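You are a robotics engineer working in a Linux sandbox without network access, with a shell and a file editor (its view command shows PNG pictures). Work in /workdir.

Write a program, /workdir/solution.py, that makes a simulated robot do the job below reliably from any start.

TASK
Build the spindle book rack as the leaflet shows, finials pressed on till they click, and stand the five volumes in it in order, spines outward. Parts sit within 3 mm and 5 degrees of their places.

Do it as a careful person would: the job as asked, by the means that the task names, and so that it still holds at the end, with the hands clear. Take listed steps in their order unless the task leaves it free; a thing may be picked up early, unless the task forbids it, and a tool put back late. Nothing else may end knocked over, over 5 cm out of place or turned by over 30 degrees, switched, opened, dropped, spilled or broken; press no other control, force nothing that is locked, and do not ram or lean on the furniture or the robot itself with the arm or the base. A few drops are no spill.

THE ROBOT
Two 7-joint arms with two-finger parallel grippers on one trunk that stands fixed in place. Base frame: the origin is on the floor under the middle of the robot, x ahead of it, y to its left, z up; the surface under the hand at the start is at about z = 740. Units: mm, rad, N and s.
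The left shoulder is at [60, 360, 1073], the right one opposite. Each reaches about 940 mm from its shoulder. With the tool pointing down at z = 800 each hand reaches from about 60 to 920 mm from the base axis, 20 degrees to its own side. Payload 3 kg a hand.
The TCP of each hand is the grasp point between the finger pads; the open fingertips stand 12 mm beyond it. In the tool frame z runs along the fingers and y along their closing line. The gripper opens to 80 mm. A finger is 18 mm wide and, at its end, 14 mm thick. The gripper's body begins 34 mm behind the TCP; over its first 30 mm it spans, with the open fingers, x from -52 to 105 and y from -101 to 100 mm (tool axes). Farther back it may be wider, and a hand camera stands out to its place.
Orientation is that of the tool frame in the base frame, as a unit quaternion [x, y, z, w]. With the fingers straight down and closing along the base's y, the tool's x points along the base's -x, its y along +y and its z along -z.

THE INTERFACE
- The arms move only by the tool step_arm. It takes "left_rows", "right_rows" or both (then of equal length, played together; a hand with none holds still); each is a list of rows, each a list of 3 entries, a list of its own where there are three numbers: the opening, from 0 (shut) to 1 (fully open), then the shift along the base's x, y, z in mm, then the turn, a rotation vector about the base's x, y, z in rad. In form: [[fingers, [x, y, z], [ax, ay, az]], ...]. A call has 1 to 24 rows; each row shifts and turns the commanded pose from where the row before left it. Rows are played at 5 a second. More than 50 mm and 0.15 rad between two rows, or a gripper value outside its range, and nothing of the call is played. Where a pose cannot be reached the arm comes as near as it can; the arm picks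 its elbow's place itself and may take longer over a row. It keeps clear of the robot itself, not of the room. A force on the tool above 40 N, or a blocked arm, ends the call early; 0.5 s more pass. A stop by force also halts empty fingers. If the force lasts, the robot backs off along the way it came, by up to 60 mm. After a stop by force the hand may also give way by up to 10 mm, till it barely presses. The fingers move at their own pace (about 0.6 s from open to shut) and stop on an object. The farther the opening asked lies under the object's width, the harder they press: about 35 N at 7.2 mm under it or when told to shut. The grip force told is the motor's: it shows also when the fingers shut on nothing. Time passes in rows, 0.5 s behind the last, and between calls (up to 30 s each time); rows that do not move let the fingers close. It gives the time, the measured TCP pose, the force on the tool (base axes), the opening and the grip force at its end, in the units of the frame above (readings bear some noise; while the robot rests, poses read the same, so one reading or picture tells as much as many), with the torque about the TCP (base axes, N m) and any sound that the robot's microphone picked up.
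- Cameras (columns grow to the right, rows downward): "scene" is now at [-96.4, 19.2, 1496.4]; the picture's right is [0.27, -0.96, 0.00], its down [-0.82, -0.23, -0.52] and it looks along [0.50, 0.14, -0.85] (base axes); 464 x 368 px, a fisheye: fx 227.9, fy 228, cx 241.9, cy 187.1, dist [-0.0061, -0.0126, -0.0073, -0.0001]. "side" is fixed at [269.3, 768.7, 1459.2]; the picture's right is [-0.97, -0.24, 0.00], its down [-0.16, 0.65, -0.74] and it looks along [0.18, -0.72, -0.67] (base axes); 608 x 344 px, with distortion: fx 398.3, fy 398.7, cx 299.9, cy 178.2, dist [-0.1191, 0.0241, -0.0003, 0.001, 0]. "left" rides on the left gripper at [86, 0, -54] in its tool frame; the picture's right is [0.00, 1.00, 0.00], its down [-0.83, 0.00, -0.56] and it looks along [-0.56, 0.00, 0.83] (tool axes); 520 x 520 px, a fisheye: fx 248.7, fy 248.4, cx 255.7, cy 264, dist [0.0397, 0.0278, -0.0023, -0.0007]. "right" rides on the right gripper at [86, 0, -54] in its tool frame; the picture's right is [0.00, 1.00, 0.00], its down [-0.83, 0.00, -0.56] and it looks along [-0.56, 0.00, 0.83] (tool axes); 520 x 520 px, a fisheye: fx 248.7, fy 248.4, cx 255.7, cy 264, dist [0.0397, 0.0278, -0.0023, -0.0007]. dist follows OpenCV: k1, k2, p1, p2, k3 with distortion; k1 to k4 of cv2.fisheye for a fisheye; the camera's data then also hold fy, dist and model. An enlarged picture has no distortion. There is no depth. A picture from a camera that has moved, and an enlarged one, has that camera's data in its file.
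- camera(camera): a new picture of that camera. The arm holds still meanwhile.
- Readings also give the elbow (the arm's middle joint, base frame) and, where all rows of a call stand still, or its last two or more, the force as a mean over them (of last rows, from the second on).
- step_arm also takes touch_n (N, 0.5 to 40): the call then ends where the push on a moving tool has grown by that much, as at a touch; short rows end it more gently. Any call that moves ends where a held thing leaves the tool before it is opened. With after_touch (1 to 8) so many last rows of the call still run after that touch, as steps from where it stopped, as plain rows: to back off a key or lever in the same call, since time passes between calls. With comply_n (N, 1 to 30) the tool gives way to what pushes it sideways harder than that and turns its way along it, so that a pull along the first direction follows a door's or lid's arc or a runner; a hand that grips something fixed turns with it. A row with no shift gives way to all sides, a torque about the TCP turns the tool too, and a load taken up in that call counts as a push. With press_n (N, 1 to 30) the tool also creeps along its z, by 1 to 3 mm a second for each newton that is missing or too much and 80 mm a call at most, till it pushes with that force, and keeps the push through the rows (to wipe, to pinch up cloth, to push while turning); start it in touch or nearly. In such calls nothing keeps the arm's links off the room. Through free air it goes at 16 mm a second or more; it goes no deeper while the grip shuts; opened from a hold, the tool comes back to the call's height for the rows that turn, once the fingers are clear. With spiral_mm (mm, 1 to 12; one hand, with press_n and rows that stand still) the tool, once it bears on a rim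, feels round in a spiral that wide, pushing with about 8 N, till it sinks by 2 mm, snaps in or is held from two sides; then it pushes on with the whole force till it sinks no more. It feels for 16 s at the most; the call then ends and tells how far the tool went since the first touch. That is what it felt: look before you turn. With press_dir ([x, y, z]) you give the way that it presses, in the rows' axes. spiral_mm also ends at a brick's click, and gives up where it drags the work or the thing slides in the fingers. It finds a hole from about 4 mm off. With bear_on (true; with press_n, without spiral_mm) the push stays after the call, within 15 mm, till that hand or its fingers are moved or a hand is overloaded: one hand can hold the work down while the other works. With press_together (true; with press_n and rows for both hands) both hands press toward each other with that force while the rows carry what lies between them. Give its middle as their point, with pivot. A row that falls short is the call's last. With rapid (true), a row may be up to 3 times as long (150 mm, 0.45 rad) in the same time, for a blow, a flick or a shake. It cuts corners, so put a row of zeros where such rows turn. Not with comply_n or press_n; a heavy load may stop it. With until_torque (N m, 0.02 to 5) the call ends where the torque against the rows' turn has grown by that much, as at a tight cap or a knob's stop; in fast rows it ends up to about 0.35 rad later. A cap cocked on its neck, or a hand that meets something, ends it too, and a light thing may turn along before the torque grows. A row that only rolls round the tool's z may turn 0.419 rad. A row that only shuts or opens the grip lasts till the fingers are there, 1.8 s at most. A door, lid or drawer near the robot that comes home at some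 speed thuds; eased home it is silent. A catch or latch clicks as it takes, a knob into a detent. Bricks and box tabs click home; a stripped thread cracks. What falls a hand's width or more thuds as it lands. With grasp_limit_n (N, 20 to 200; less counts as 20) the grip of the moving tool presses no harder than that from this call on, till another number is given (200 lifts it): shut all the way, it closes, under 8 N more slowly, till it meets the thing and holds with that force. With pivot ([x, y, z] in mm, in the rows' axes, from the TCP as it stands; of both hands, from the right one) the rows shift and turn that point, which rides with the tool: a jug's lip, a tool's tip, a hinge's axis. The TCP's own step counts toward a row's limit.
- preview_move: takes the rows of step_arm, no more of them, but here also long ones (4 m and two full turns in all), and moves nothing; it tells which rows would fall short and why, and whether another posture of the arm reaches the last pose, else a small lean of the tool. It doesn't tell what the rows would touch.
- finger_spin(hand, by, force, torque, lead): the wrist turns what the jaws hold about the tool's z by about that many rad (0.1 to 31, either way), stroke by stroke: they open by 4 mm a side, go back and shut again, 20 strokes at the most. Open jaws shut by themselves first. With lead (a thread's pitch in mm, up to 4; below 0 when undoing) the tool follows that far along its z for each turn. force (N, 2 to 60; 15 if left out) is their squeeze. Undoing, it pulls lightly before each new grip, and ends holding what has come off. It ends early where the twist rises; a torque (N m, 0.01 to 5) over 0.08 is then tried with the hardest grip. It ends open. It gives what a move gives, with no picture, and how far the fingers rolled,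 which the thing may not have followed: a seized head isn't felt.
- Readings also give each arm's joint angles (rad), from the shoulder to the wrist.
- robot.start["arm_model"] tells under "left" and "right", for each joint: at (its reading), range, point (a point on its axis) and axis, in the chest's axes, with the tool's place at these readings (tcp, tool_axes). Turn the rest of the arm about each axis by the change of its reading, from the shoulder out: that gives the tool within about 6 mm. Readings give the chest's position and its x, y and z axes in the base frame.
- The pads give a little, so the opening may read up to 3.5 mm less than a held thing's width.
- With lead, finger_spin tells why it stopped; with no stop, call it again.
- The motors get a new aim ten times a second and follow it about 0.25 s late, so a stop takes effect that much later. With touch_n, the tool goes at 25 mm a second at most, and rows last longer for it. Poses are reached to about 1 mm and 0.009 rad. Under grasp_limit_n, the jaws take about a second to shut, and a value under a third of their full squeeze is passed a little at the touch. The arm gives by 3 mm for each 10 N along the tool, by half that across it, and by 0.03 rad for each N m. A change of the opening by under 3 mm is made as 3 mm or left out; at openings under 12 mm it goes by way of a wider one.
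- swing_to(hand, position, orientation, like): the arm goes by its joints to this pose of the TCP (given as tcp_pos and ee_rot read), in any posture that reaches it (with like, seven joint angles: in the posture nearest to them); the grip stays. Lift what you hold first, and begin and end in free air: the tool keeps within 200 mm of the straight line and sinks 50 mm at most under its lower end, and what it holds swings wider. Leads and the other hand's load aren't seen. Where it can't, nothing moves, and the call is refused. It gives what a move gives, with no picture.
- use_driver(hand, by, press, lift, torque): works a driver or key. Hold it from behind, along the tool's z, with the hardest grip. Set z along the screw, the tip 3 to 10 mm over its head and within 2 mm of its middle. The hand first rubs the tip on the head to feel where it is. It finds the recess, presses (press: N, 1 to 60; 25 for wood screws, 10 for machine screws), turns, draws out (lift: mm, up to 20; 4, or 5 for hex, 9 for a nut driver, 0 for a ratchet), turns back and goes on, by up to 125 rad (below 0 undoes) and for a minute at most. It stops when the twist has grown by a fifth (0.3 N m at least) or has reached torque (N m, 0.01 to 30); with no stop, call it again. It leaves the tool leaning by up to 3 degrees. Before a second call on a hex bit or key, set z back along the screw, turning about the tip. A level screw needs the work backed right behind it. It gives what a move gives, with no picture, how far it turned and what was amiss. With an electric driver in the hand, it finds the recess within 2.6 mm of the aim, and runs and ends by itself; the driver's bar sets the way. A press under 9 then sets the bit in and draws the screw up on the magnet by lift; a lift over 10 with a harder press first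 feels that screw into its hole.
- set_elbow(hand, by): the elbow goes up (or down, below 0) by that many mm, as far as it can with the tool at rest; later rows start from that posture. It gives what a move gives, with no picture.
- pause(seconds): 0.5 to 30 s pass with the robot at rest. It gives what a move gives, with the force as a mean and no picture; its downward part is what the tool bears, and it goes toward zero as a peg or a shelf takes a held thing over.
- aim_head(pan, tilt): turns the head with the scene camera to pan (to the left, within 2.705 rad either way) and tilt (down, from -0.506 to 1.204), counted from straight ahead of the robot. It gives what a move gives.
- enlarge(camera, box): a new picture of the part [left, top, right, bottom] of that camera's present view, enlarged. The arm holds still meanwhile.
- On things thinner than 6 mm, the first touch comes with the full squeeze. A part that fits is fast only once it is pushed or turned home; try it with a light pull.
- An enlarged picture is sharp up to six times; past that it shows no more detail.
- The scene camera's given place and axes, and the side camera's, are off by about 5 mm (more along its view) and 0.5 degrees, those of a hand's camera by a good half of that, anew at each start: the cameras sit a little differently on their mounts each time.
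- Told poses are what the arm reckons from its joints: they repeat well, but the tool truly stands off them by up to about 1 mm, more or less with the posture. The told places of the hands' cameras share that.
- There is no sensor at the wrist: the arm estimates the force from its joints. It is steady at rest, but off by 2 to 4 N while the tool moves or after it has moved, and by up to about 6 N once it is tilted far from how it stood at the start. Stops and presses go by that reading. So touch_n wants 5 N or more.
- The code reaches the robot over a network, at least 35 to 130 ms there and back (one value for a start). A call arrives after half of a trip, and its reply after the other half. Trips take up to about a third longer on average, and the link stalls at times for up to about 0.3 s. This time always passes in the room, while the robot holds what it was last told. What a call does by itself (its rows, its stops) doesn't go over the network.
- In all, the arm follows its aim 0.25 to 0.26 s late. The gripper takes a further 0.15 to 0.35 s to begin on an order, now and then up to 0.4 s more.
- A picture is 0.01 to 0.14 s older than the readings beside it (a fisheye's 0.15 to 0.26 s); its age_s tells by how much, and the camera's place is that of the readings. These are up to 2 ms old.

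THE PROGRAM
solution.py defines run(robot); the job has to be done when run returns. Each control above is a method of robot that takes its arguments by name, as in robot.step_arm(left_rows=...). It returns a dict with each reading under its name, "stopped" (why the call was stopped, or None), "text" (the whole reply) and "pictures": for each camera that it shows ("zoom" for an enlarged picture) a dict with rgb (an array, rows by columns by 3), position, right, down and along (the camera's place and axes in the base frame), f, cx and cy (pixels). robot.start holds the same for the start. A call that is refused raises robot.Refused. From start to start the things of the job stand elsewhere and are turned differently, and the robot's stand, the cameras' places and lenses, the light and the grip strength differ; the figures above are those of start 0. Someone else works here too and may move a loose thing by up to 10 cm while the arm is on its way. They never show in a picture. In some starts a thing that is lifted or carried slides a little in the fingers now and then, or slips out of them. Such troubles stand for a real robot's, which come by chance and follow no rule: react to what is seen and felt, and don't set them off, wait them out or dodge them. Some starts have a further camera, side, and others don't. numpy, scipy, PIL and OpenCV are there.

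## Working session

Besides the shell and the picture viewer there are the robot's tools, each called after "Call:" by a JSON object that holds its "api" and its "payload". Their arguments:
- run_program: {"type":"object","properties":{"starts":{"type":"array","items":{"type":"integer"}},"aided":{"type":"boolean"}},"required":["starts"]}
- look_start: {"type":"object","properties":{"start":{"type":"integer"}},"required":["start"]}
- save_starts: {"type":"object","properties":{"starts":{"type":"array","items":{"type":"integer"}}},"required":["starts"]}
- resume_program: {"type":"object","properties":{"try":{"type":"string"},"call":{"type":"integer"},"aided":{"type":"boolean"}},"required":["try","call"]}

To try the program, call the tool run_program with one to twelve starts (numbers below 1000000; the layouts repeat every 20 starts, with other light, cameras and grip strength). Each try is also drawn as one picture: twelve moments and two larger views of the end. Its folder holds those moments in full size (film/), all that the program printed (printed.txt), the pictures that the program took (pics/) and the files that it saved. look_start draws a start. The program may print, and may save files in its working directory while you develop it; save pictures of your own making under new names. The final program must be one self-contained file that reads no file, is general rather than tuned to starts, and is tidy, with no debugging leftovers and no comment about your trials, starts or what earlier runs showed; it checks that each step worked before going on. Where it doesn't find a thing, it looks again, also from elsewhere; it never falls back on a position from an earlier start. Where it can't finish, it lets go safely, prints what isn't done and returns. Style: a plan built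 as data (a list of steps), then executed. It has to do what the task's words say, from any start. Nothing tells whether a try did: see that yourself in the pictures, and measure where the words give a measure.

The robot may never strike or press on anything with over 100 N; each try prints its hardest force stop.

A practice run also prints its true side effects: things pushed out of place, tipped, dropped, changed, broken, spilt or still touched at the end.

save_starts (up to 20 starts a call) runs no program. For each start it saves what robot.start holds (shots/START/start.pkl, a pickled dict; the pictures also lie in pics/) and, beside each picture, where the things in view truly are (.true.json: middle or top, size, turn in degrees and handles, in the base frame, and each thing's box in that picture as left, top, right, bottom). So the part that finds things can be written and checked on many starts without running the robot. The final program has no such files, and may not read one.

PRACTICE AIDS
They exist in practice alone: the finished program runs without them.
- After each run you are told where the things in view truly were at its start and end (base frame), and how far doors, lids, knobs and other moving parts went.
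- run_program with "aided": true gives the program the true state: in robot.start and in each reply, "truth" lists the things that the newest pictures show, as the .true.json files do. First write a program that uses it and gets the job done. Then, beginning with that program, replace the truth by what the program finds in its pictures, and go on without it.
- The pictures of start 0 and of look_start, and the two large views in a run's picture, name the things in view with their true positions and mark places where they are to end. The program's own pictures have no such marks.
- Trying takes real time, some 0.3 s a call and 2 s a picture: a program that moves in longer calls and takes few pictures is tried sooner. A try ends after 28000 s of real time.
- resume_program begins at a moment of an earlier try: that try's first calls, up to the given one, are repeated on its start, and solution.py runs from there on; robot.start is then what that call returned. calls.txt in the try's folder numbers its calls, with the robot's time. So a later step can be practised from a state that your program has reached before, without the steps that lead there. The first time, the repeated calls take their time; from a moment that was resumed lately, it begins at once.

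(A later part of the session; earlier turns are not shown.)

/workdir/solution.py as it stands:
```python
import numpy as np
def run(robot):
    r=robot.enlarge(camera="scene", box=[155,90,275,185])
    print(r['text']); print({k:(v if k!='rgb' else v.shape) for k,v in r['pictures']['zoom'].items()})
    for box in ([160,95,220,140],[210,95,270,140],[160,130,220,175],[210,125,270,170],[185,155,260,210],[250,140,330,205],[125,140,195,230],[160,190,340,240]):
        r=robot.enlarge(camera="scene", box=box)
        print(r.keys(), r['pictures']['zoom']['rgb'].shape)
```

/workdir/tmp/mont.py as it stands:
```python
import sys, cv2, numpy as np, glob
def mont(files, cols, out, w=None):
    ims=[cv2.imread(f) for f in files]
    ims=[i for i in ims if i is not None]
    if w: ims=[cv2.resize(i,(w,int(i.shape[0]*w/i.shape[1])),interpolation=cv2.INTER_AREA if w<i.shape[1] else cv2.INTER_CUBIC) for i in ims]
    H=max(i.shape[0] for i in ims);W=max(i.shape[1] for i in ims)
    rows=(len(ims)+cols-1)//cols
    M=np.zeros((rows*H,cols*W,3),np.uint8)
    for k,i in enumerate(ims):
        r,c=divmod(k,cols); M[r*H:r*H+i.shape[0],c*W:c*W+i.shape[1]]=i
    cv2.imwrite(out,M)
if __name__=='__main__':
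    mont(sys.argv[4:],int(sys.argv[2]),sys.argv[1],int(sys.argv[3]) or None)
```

Call:
{"api": "run_program", "payload": {"starts": [4]}}

```text
start 4: the program ran to its end; ended at 1 s after 9 calls; force stops 0; side effects: none; picture: runs/003_start4/film.png
truly, at the start (base frame, mm): rack base middle [531.0, 10.0, 757.0], turned -86.0 degrees; spindle middle [597.0, -169.0, 796.0], turned -6.0 degrees; spindle middle [592.0, -219.0, 796.0], turned -6.0 degrees; spindle middle [587.0, -268.0, 796.0], turned -6.0 degrees; spindle middle [582.0, -318.0, 796.0], turned -6.0 degrees; long rail middle [408.0, 46.0, 747.0], turned -85.0 degrees; short rail middle [321.0, 140.0, 747.0], turned 169.0 degrees; short rail middle [302.0, -346.0, 747.0], turned -7.0 degrees; divider middle [459.0, -204.0, 784.0], turned -90.0 degrees; divider middle [459.0, -252.0, 784.0], turned -90.0 degrees; divider middle [459.0, -300.0, 784.0], turned -90.0 degrees; divider middle [459.0, -348.0, 784.0], turned -90.0 degrees; red volume middle [557.0, 336.0, 817.0], turned -89.0 degrees; blue volume middle [424.0, 234.0, 817.0], turned -89.0 degrees; yellow volume middle [559.0, 270.0, 817.0], turned -89.0 degrees; green volume middle [561.0, 204.0, 817.0], turned -89.0 degrees
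truly, at the end (base frame, mm): rack base middle [531.0, 10.0, 757.0], turned -86.0 degrees; spindle middle [597.0, -169.0, 796.0], turned -6.0 degrees; spindle middle [592.0, -219.0, 796.0], turned -6.0 degrees; spindle middle [587.0, -268.0, 796.0], turned -6.0 degrees; spindle middle [582.0, -318.0, 796.0], turned -6.0 degrees; long rail middle [408.0, 46.0, 747.0], turned -85.0 degrees; short rail middle [321.0, 140.0, 747.0], turned 169.0 degrees; short rail middle [302.0, -346.0, 747.0], turned -7.0 degrees; divider middle [459.0, -204.0, 784.0], turned -90.0 degrees; divider middle [459.0, -252.0, 784.0], turned -90.0 degrees; divider middle [459.0, -300.0, 784.0], turned -90.0 degrees; divider middle [459.0, -348.0, 784.0], turned -90.0 degrees; red volume middle [557.0, 336.0, 817.0], turned -89.0 degrees; blue volume middle [424.0, 234.0, 817.0], turned -89.0 degrees; yellow volume middle [559.0, 270.0, 817.0], turned -89.0 degrees; green volume middle [561.0, 204.0, 817.0], turned -89.0 degrees
3.47 times; it has an f, cx and cy of its own
{'position': array([ -87.5,   -9.7, 1504.4]), 'right': array([-0.1261, -0.992 ,  0.    ]), 'down': array([-0.784 ,  0.0997, -0.6127]), 'along': array([ 0.6078, -0.0773, -0.7903]), 'f': 789.9, 'cx': 340.5, 'cy': 425.6, 'age_s': 0.232, 'rgb': (464, 464, 3)}
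dict_keys(['stopped', 'text', '6.72 times; it has an f, cx and cy of its own', 'pictures']) (464, 464, 3)
dict_keys(['stopped', 'text', '7.24 times; it has an f, cx and cy of its own', 'pictures']) (464, 464, 3)
dict_keys(['stopped', 'text', '7.07 times; it has an f, cx and cy of its own', 'pictures']) (464, 464, 3)
dict_keys(['stopped', 'text', '7.50 times; it has an f, cx and cy of its own', 'pictures']) (464, 464, 3)
dict_keys(['stopped', 'text', '6.04 times; it has an f, cx and cy of its own', 'pictures']) (464, 464, 3)
dict_keys(['stopped', 'text', '5.37 times; it has an f, cx and cy of its own', 'pictures']) (464, 464, 3)
dict_keys(['stopped', 'text', '4.61 times; it has an f, cx and cy of its own', 'pictures']) (464, 464, 3)
dict_keys(['stopped', 'text', '2.39 times; it has an f, cx and cy of its own', 'pictures']) (464, 464, 3)
```

```bash
cd /workdir; python3 tmp/mont.py tmp/a.png 3 600 runs/003_start4/pics/00[1-9]_zoom.png
```

```text
(no output)
```

View /workdir/tmp/a.png

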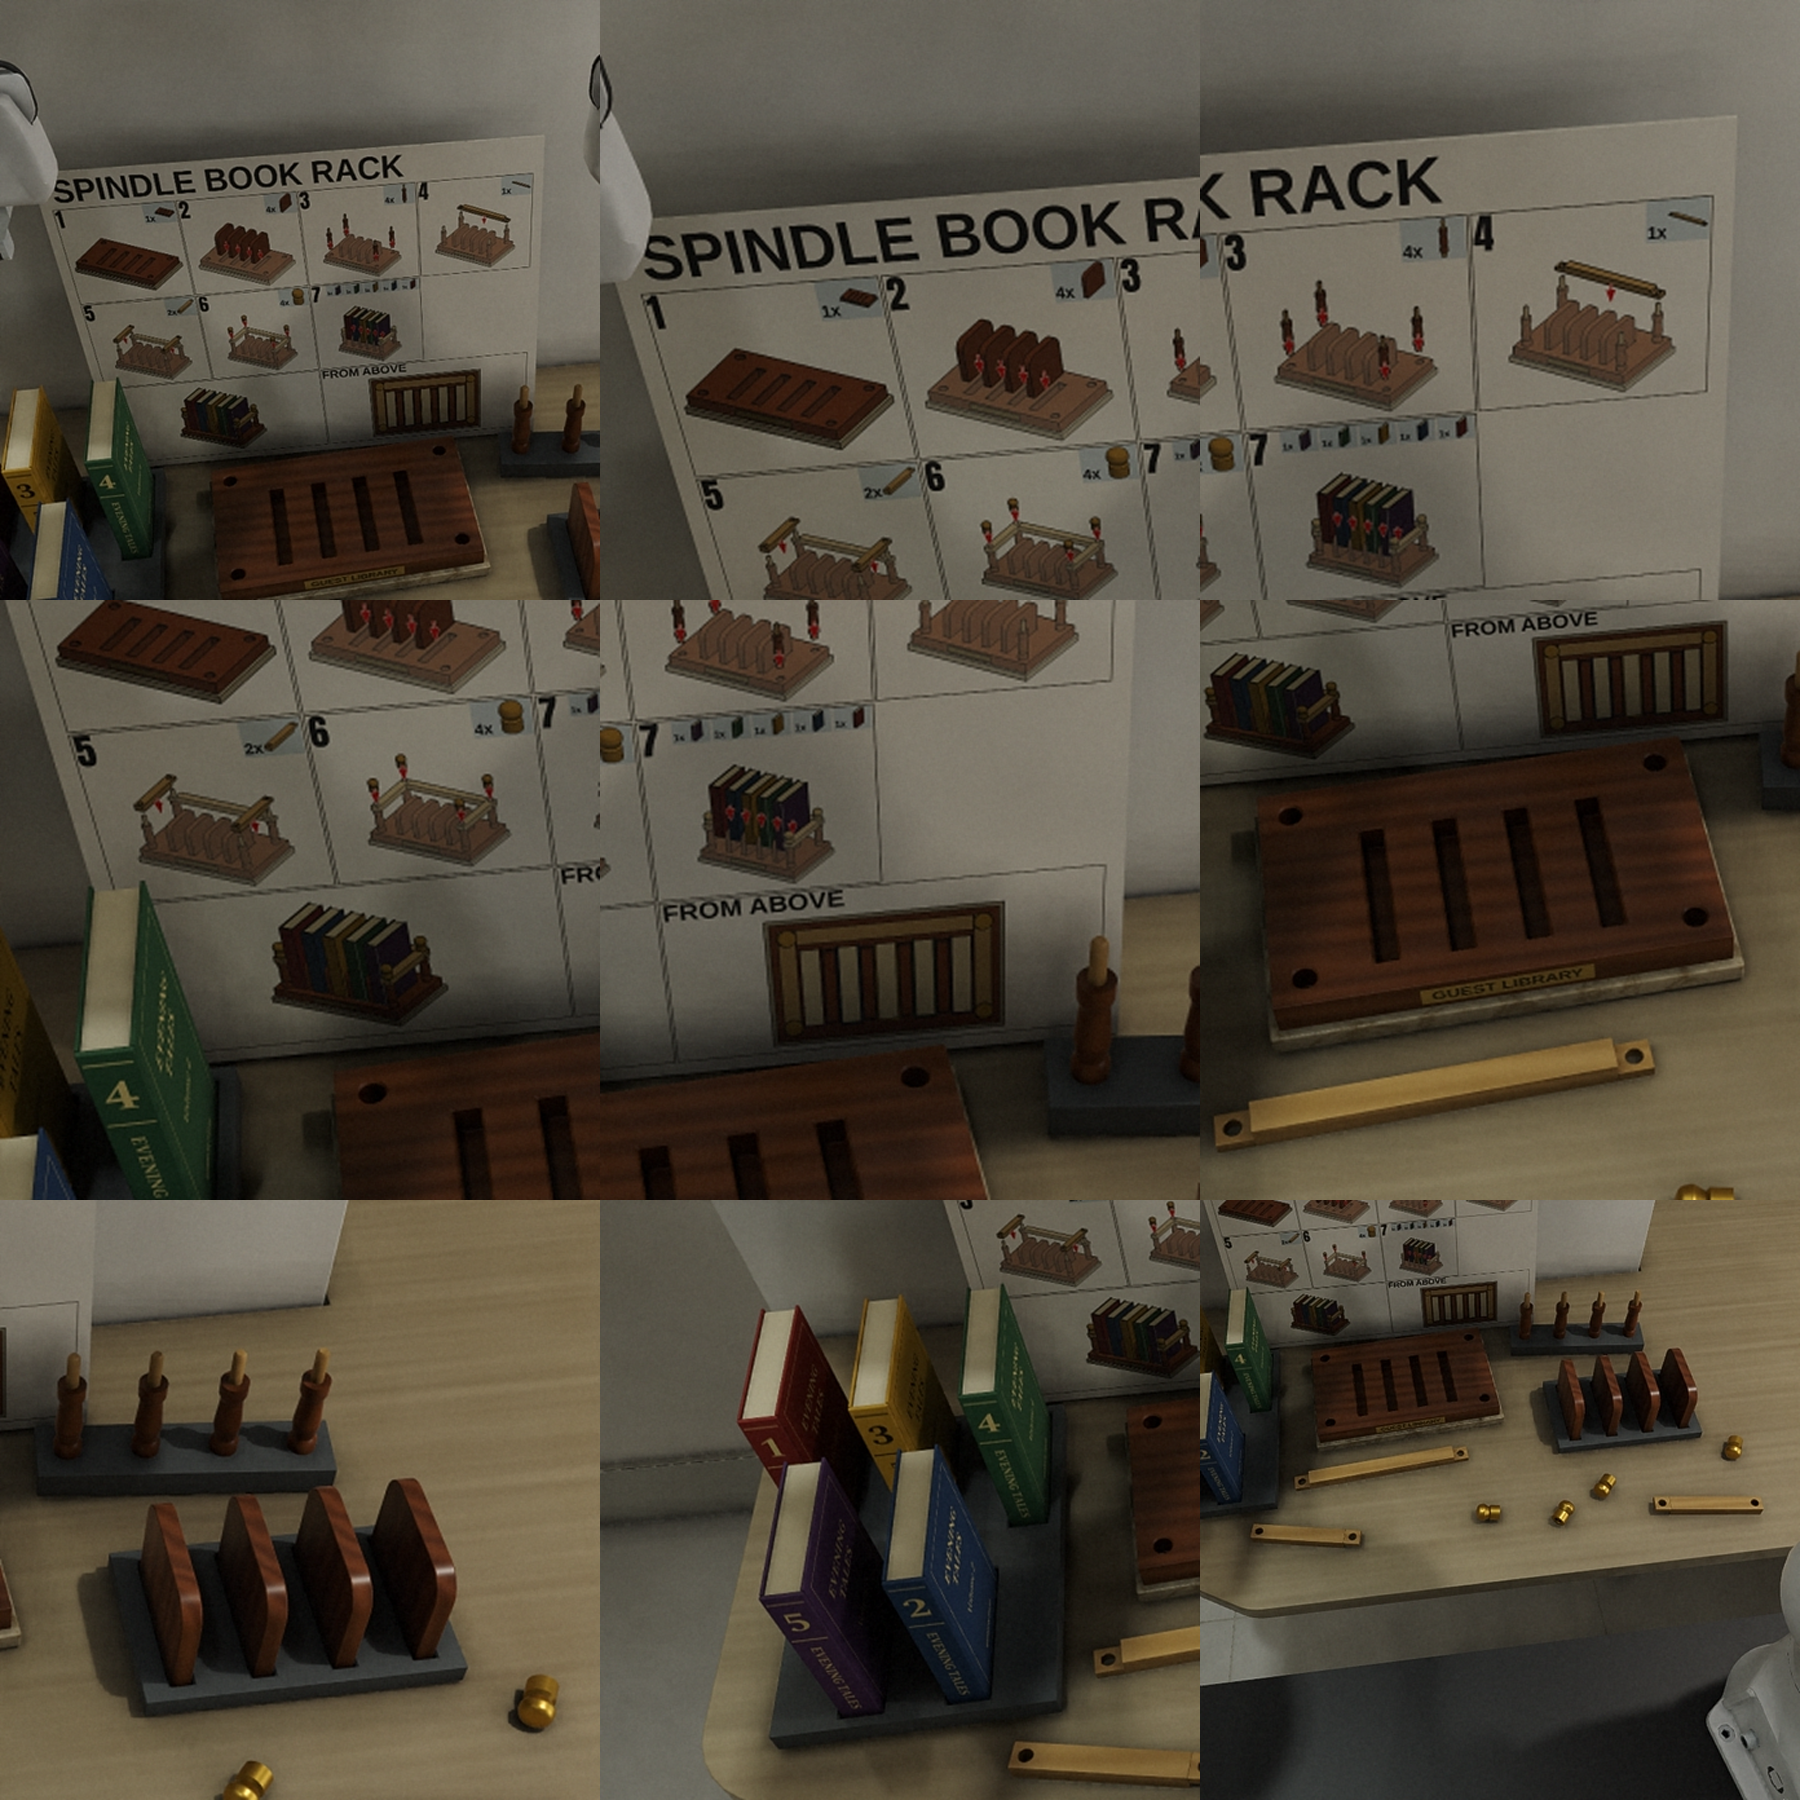

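View /workdir/runs/003_start4/film.png

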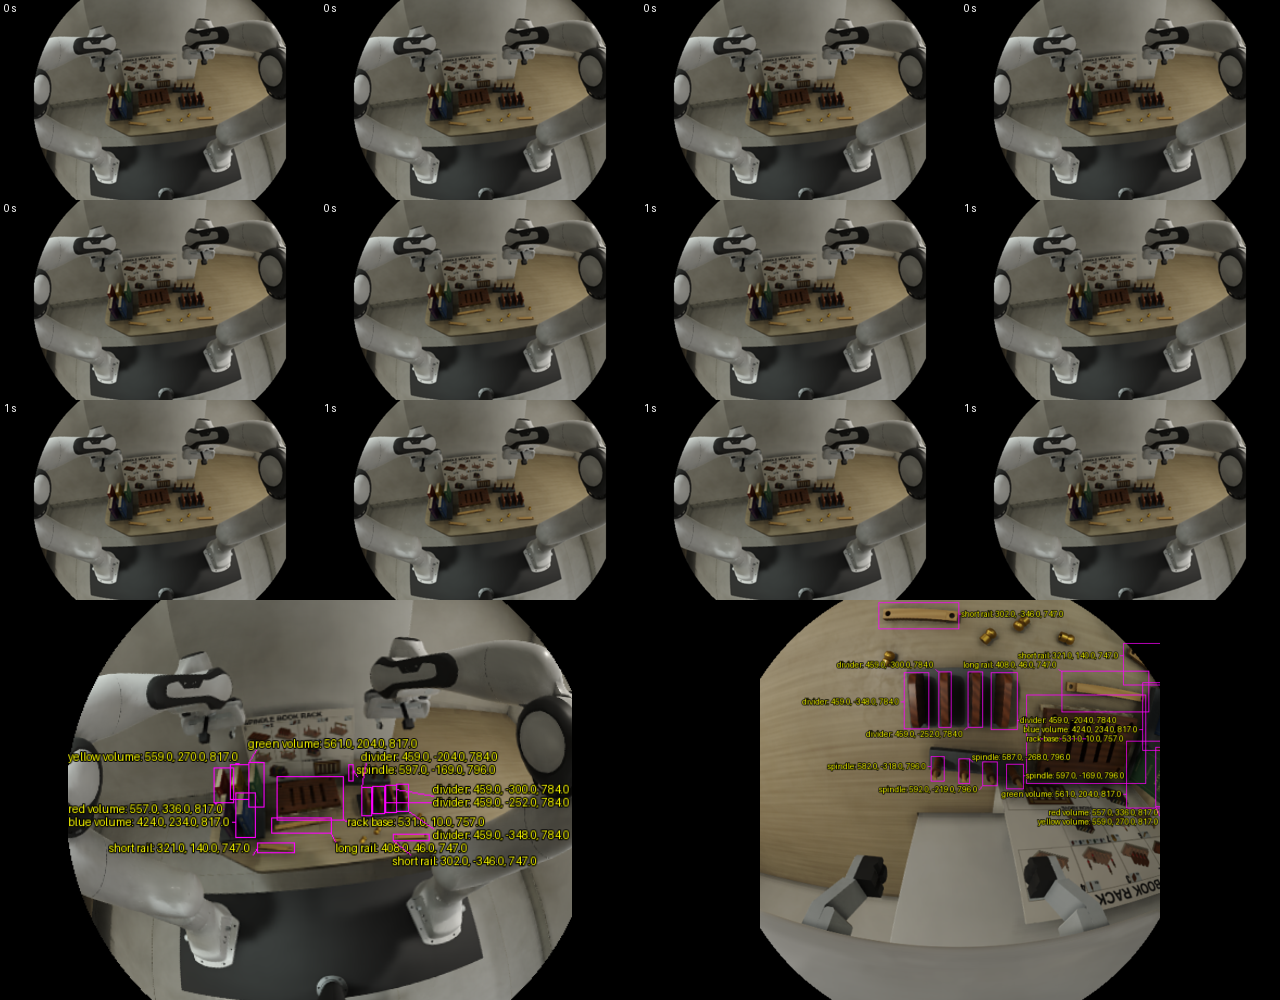

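Call:
{"api": "look_start", "payload": {"start": 9}}

```text
time_s: 0.0
left_tcp_pos: [605.8, 307.3, 988.8]
left_ee_rot: [0.001, 1.0, 0.0, 0.0]
left_contact_force: [0.0, 0.0, 0.0]
left_ft_torque: [0.0, 0.0, 0.0]
left_finger_gap: 79.9
left_finger_force: 0.0
left_joint angles: [0.099, 0.098, -0.003, 2.171, 0.0, 0.871, 0.094]
left_elbow: [173.2, 348.7, 1378.9]
right_tcp_pos: [610.4, -205.0, 1074.6]
right_ee_rot: [0.0, 1.0, 0.0, 0.001]
right_contact_force: [0.0, 0.0, 0.0]
right_ft_torque: [0.0, 0.0, 0.0]
right_finger_gap: 79.9
right_finger_force: 0.1
right_joint angles: [0.188, 0.068, 0.087, 1.976, -0.007, 1.096, 0.279]
right_elbow: [160.0, -333.0, 1383.0]
chest position: [-0.2, -0.0, 1073.1]
chest axes: [[1.0, 0.0, 0.0], [0.0, 1.0, 0.0], [0.0, 0.0, 1.0]]
head pan, tilt: [-0.04, 0.948]
pictures: runs/004_start9/pics/000_scene.png, runs/004_start9/pics/000_right.png, runs/004_start9/pics/000_left.png, runs/004_start9/pics/000_side.png
```

```bash
cd /workdir; python3 - <<'E'
import json,glob
for s in range(20):
    for f in glob.glob(f'shots/{s}/pics/*.true.json'):
        for t in json.load(open(f))['things']:
            if t['tilt'] or t['name'] not in ('rack base','spindle','long rail','short rail','divider','red volume','blue volume','yellow volume','green volume'): print(s,t)
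E
python3 tmp/mont.py tmp/a.png 3 0 $(for i in 1 2 5 7 9 11 12 13 15 16 17 19; do echo shots/$i/pics/000_side.png; done)
```

```text
(no output)
```

View /workdir/tmp/a.png

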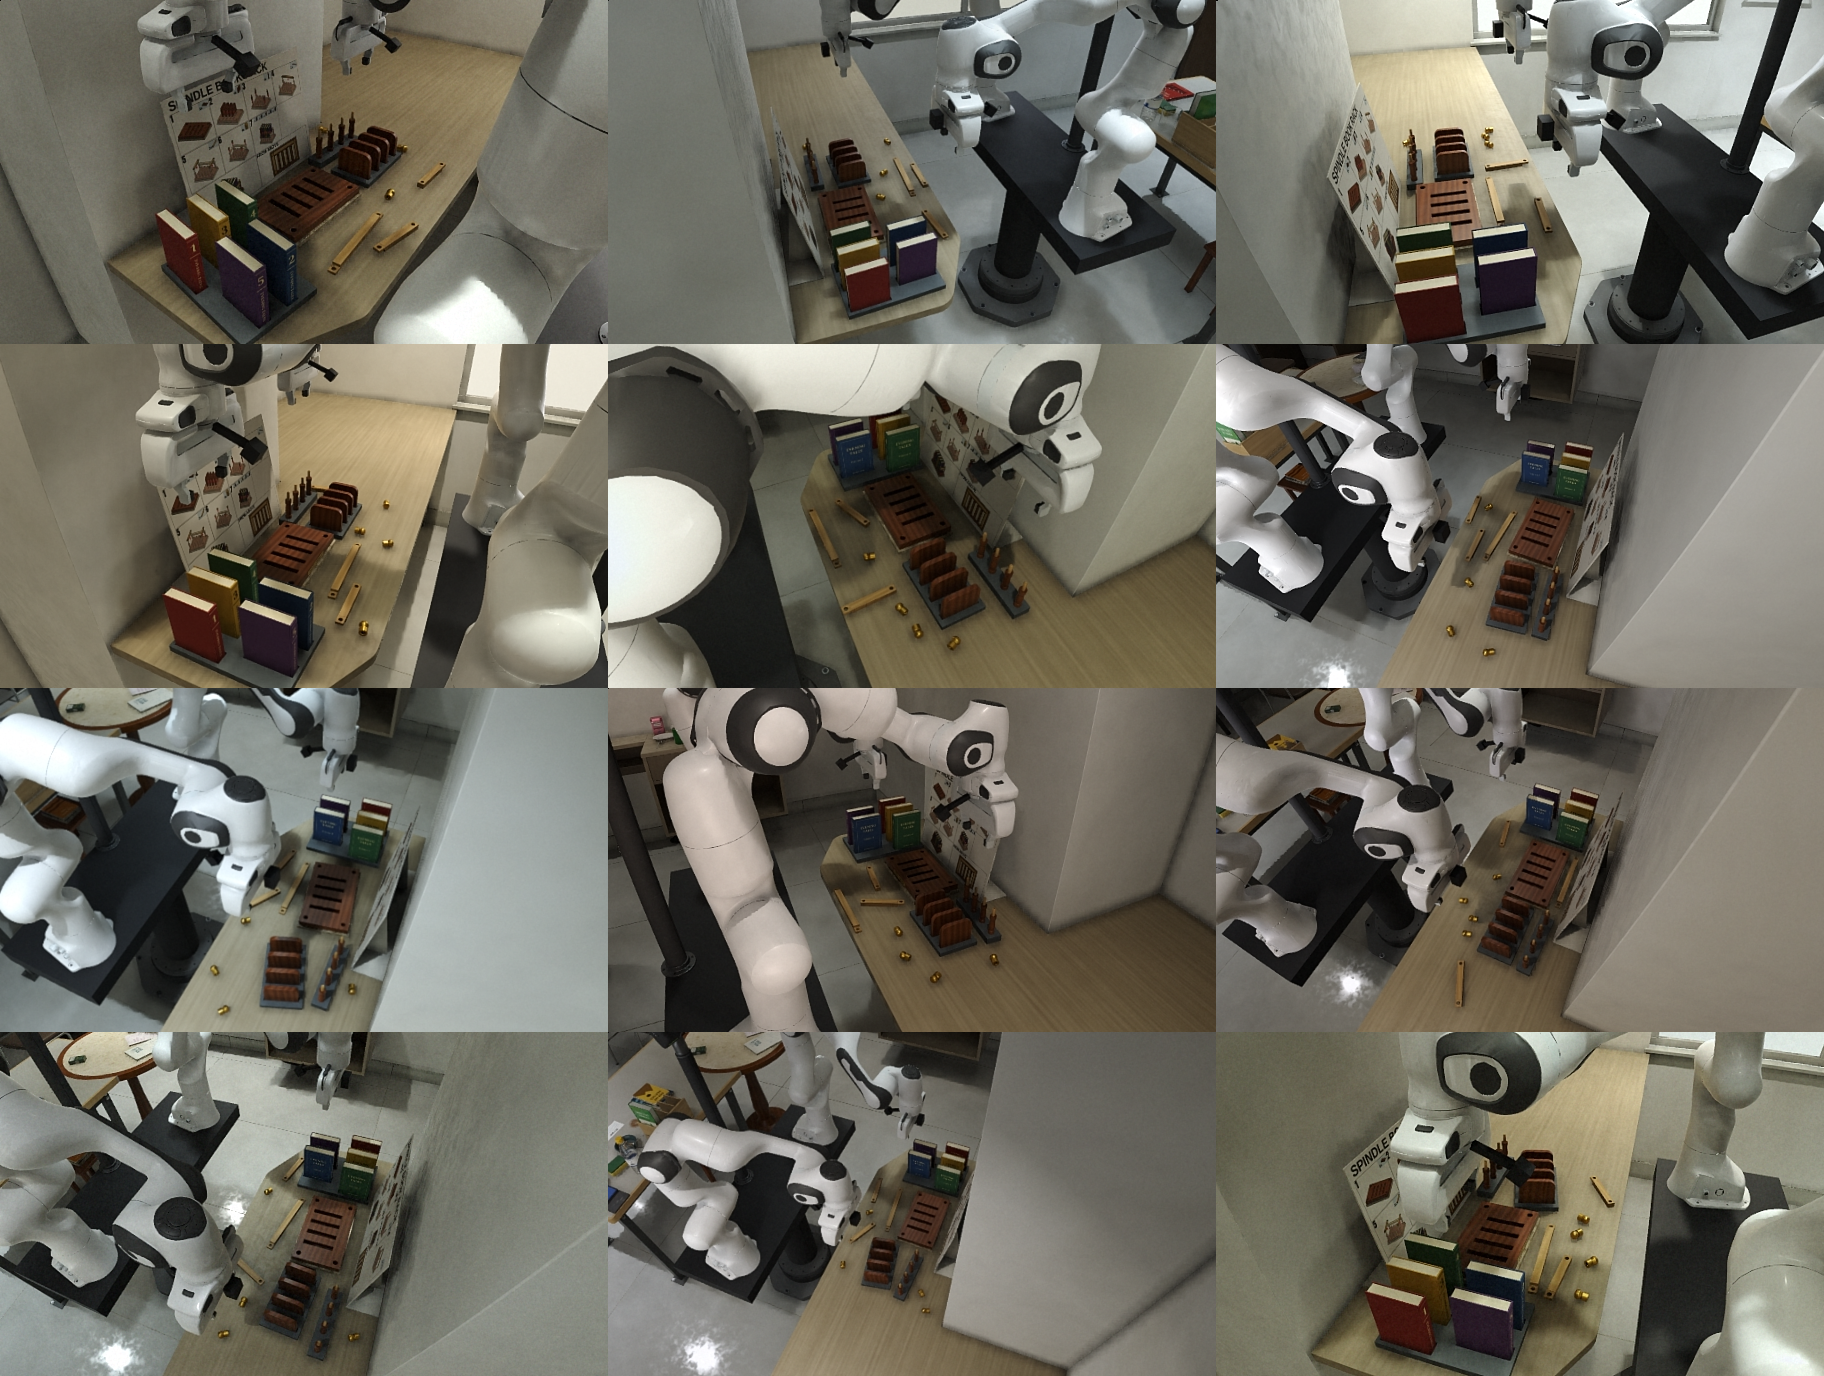

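```bash
cd /workdir; mkdir -p dev; cat > dev/x0.py <<'E'
import time, pickle
import numpy as np, cv2
from scipy.spatial.transform import Rotation as Rot
DOWN=np.array([[-1.,0,0],[0,1,0],[0,0,-1]])
def rz(a): return Rot.from_euler('z',a,degrees=True).as_matrix()
def ry(a): return Rot.from_euler('y',a,degrees=True).as_matrix()
def rx(a): return Rot.from_euler('x',a,degrees=True).as_matrix()
def project(pic,P):
    P=np.atleast_2d(P)-pic['position']
    x,y,z=P@pic['right'],P@pic['down'],P@pic['along']
    if pic.get('model')=='fisheye':
        r=np.hypot(x,y);t=np.arctan2(r,z);k=pic['dist']
        td=t*(1+k[0]*t**2+k[1]*t**4+k[2]*t**6+k[3]*t**8);s=td/np.maximum(r,1e-9)
        return np.c_[pic['cx']+pic['f']*x*s,pic['cy']+pic['fy']*y*s]
    return np.c_[pic['cx']+pic['f']*x/z,pic['cy']+pic['f']*y/z]
class X:
    def __init__(s,robot):
        s.r=robot;s.last=robot.start;s.g={h:robot.start[h+'_finger_gap']/80 for h in('left','right')};s.lens=dict(robot.start.get('pictures',{}));s.n=0
        for h in s.g: s.g[h]=min(1,s.g[h])
    def pose(s,h): return np.array(s.last[h+'_tcp_pos'],float),Rot.from_quat(s.last[h+'_ee_rot']).as_matrix()
    def go(s,h,p=None,R=None,g=None,mm=40,rad=0.14,**kw):
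        p0,R0=s.pose(h)
        p=p0 if p is None else np.array(p,float);R=R0 if R is None else R
        if g is not None:s.g[h]=g
        rv=Rot.from_matrix(R@R0.T).as_rotvec()
        n=max(1,int(np.ceil(max(np.linalg.norm(p-p0)/mm,np.linalg.norm(rv)/rad))))
        rows=[[s.g[h],((p-p0)/n).tolist(),(rv/n).tolist()]]*n
        t=time.time()
        for i in range(0,n,24):
            r=s.r.step_arm(**{h+'_rows':rows[i:i+24]},**kw);s.last=r
            if r['stopped']:break
        p1,R1=s.pose(h)
        print(h,'go',np.round(p,1),'err',np.round(p1-p,2),np.round(Rot.from_matrix(R1@R.T).as_rotvec(),4),'F',r[h+'_contact_force'],'gap',r[h+'_finger_gap'],r[h+'_finger_force'],'t',r['time_s'],r['stopped'],list(r.get('pictures',{})))
        return r
    def cam(s,h):
        pic=s.r.camera(camera=h)['pictures'][h];s.lens[h]=pic;return pic
    def zoom(s,h,P,half):
        c=dict(s.lens[h])
        if h!='scene':
            p,R=s.pose(h);c['position']=p+R@[86,0,-54];c['right']=R@[0,1,0];c['down']=R@[-.8273,0,-.5617];c['along']=R@[-.5617,0,.8273]
        u=project(c,P)[0]
        r=s.r.enlarge(camera=h,box=[float(u[0]-half),float(u[1]-half),float(u[0]+half),float(u[1]+half)])
        print(r['text'][:80],u)
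        return r['pictures']['zoom']
E
cat dev/x0.py > solution.py; cat >> solution.py <<'E'
def run(robot):
    x=X(robot)
    x.go('left',[450,420,1100])
    r=x.go('right',[440,-180,900],DOWN); print(r['text'])
    p=x.cam('right')
    x.zoom('right',[340,-180,750],90)
    x.zoom('right',[459,-230,790],110)
    x.go('right',[560,-190,930],DOWN)
    x.cam('right')
    x.zoom('right',[595,-195,810],70)
    x.zoom('right',[560,-70,774],70)
    x.go('right',[560,10,960],DOWN)
    x.cam('right')
    x.zoom('right',[531,10,774],140)
    x.zoom('right',[531,30,774],60)
    x.zoom('right',[418,-55,750],40)
    x.go('right',[420,-100,850],DOWN)
    x.cam('right')
    x.zoom('right',[418,-55,750],45)
    x.zoom('right',[330,-120,750],55)
    x.zoom('right',[420,-100,850],130)
    x.go('right',g=0)
    x.go('right',g=0)
    x.cam('right')
    x.zoom('right',[420,-100,850],70)
    x.zoom('scene',[420,-100,900],40)
    x.cam('side')
E
```

```text
(no output)
```

Call:
{"api": "run_program", "payload": {"starts": [4]}}

```text
start 4: the program ran to its end; ended at 12 s after 25 calls; force stops 0; side effects: none; picture: runs/005_start4/film.png
truly, at the start (base frame, mm): rack base middle [531.0, 10.0, 757.0], turned -86.0 degrees; spindle middle [597.0, -169.0, 796.0], turned -6.0 degrees; spindle middle [592.0, -219.0, 796.0], turned -6.0 degrees; spindle middle [587.0, -268.0, 796.0], turned -6.0 degrees; spindle middle [582.0, -318.0, 796.0], turned -6.0 degrees; long rail middle [408.0, 46.0, 747.0], turned -85.0 degrees; short rail middle [321.0, 140.0, 747.0], turned 169.0 degrees; short rail middle [302.0, -346.0, 747.0], turned -7.0 degrees; divider middle [459.0, -204.0, 784.0], turned -90.0 degrees; divider middle [459.0, -252.0, 784.0], turned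 -90.0 degrees; divider middle [459.0, -300.0, 784.0], turned -90.0 degrees; divider middle [459.0, -348.0, 784.0], turned -90.0 degrees; red volume middle [557.0, 336.0, 817.0], turned -89.0 degrees; blue volume middle [424.0, 234.0, 817.0], turned -89.0 degrees; yellow volume middle [559.0, 270.0, 817.0], turned -89.0 degrees; green volume middle [561.0, 204.0, 817.0], turned -89.0 degrees
truly, at the end (base frame, mm): rack base middle [531.0, 10.0, 757.0], turned -86.0 degrees; spindle middle [597.0, -169.0, 796.0], turned -6.0 degrees; spindle middle [592.0, -219.0, 796.0], turned -6.0 degrees; spindle middle [587.0, -268.0, 796.0], turned -6.0 degrees; spindle middle [582.0, -318.0, 796.0], turned -6.0 degrees; long rail middle [408.0, 46.0, 747.0], turned -85.0 degrees; short rail middle [321.0, 140.0, 747.0], turned 169.0 degrees; short rail middle [302.0, -346.0, 747.0], turned -7.0 degrees; divider middle [459.0, -204.0, 784.0], turned -90.0 degrees; divider middle [459.0, -252.0, 784.0], turned -90.0 degrees; divider middle [459.0, -300.0, 784.0], turned -90.0 degrees; divider middle [459.0, -348.0, 784.0], turned -90.0 degrees; red volume middle [557.0, 336.0, 817.0], turned -89.0 degrees; blue volume middle [424.0, 234.0, 817.0], turned -89.0 degrees; yellow volume middle [559.0, 270.0, 817.0], turned -89.0 degrees; green volume middle [561.0, 204.0, 817.0], turned -89.0 degrees
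.] err [-0.9 -0.1 -0.5] [-0.004 -0.002 -0.002] F [0.1, -0.5, 1.2] gap 80.0 0.0 t 1.6 None []
right go [ 440. -180.  900.] err [-0.1  0.5  0.2] [-0.002  0.     0.   ] F [-2.6, -0.9, 0.5] gap 80.0 0.0 t 3.4 None []
time_s: 3.4
left_tcp_pos: [449.5, 419.8, 1099.5]
left_ee_rot: [0.0, 1.0, 0.0, 0.0]
left_contact_force: [-0.3, 0.4, 0.7]
left_ft_torque: [-0.02, -0.01, 0.05]
left_finger_gap: 80.0
left_finger_force: 0.0
left_joint angles: [-0.045, -0.497, -0.096, 2.492, -0.051, 1.147, -0.11]
left_elbow: [-19.0, 363.9, 1389.9]
right_tcp_pos: [439.9, -179.5, 900.2]
right_ee_rot: [0.0, 1.0, -0.001, 0.0]
right_contact_force: [-2.6, -0.9, 0.5]
right_ft_torque: [0.14, -0.23, 0.15]
right_finger_gap: 80.0
right_finger_force: 0.0
right_joint angles: [0.194, -0.061, 0.255, 2.656, 0.026, 0.545, 0.426]
right_elbow: [115.1, -328.0, 1392.8]
right joints allow a turn about the tool's z of: [1.571, -4.014]
chest position: [-0.0, -0.0, 1072.8]
chest axes: [[1.0, 0.0, -0.0001], [0.0, 1.0, 0.0001], [0.0001, -0.0001, 1.0]]
head pan, tilt: [-0.126, 0.911]
1.67 times; it has an f, cx and cy of its own [255.43270982  95.20649958]
1.90 times; it has an f, cx and cy of its own [192.77636016 257.32702653]
right go [ 560. -190.  930.] err [ 0.2 -0.4 -0.6] [0.    0.004 0.   ] F [-3.2, 1.1, 0.4] gap 80.0 0.1 t 5.0 None []
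3.52 times; it has an f, cx and cy of its own [250.29095566 267.53826443]
2.62 times; it has an f, cx and cy of its own [379.59908838 216.59367212]
right go [560.  10. 960.] err [ 0.  -0.2  0.5] [-0.004  0.    -0.002] F [0.4, 1.6, -0.2] gap 80.0 0.1 t 7.1 None []
1.25 times; it has an f, cx and cy of its own [256.61880642 173.12622134]
3.62 times; it has an f, cx and cy of its own [277.27519719 173.29555794]
3.04 times; it has an f, cx and cy of its own [188.51731216  60.38394969]
right go [ 420. -100.  850.] err [ 0.   0.7 -0.1] [ 0.008 -0.008  0.   ] F [-0.6, 1.7, 0.6] gap 80.0 0.0 t 9.3 None []
5.28 times; it has an f, cx and cy of its own [316.49048811 239.15285708]
2.98 times; it has an f, cx and cy of its own [217.85648745 105.89890611]
1.35 times; it has an f, cx and cy of its own [253.92315762 367.7541544 ]
right go [420.  -99.3 849.9] err [0.3 0.3 0.2] [-0.002  0.002  0.   ] F [-0.5, 1.6, 0.9] gap 0.0 34.6 t 11.2 None []
right go [420.3 -99.  850.1] err [0. 0. 0.] [0. 0. 0.] F [-0.4, 1.6, 1.0] gap 0.0 34.7 t 12.0 None []
3.00 times; it has an f, cx and cy of its own [253.15495723 366.93006627]
5.64 times; it has an f, cx and cy of its own [249.24318295 176.59895281]
```

```bash
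cd /workdir; ls runs/005_start4/pics/*.png; head -5 runs/005_start4/calls.txt; python3 tmp/mont.py tmp/a.png 3 620 $(ls runs/005_start4/pics/*.png | sed -n 5,13p);  python3 tmp/mont.py tmp/b.png 3 620 $(ls runs/005_start4/pics/*.png | sed -n 14,22p)
```

```text
runs/005_start4/pics/000_left.png
runs/005_start4/pics/000_right.png
runs/005_start4/pics/000_scene.png
runs/005_start4/pics/000_side.png
runs/005_start4/pics/003_right.png
runs/005_start4/pics/004_zoom.png
runs/005_start4/pics/005_zoom.png
runs/005_start4/pics/008_right.png
runs/005_start4/pics/009_zoom.png
runs/005_start4/pics/010_zoom.png
runs/005_start4/pics/012_right.png
runs/005_start4/pics/013_zoom.png
runs/005_start4/pics/014_zoom.png
runs/005_start4/pics/015_zoom.png
runs/005_start4/pics/017_right.png
runs/005_start4/pics/018_zoom.png
runs/005_start4/pics/019_zoom.png
runs/005_start4/pics/020_zoom.png
runs/005_start4/pics/024_right.png
runs/005_start4/pics/025_zoom.png
runs/005_start4/pics/026_zoom.png
runs/005_start4/pics/027_side.png
1 1.6 s step_arm
2 3.4 s step_arm
3 3.4 s camera
4 3.5 s enlarge
5 3.6 s enlarge
```

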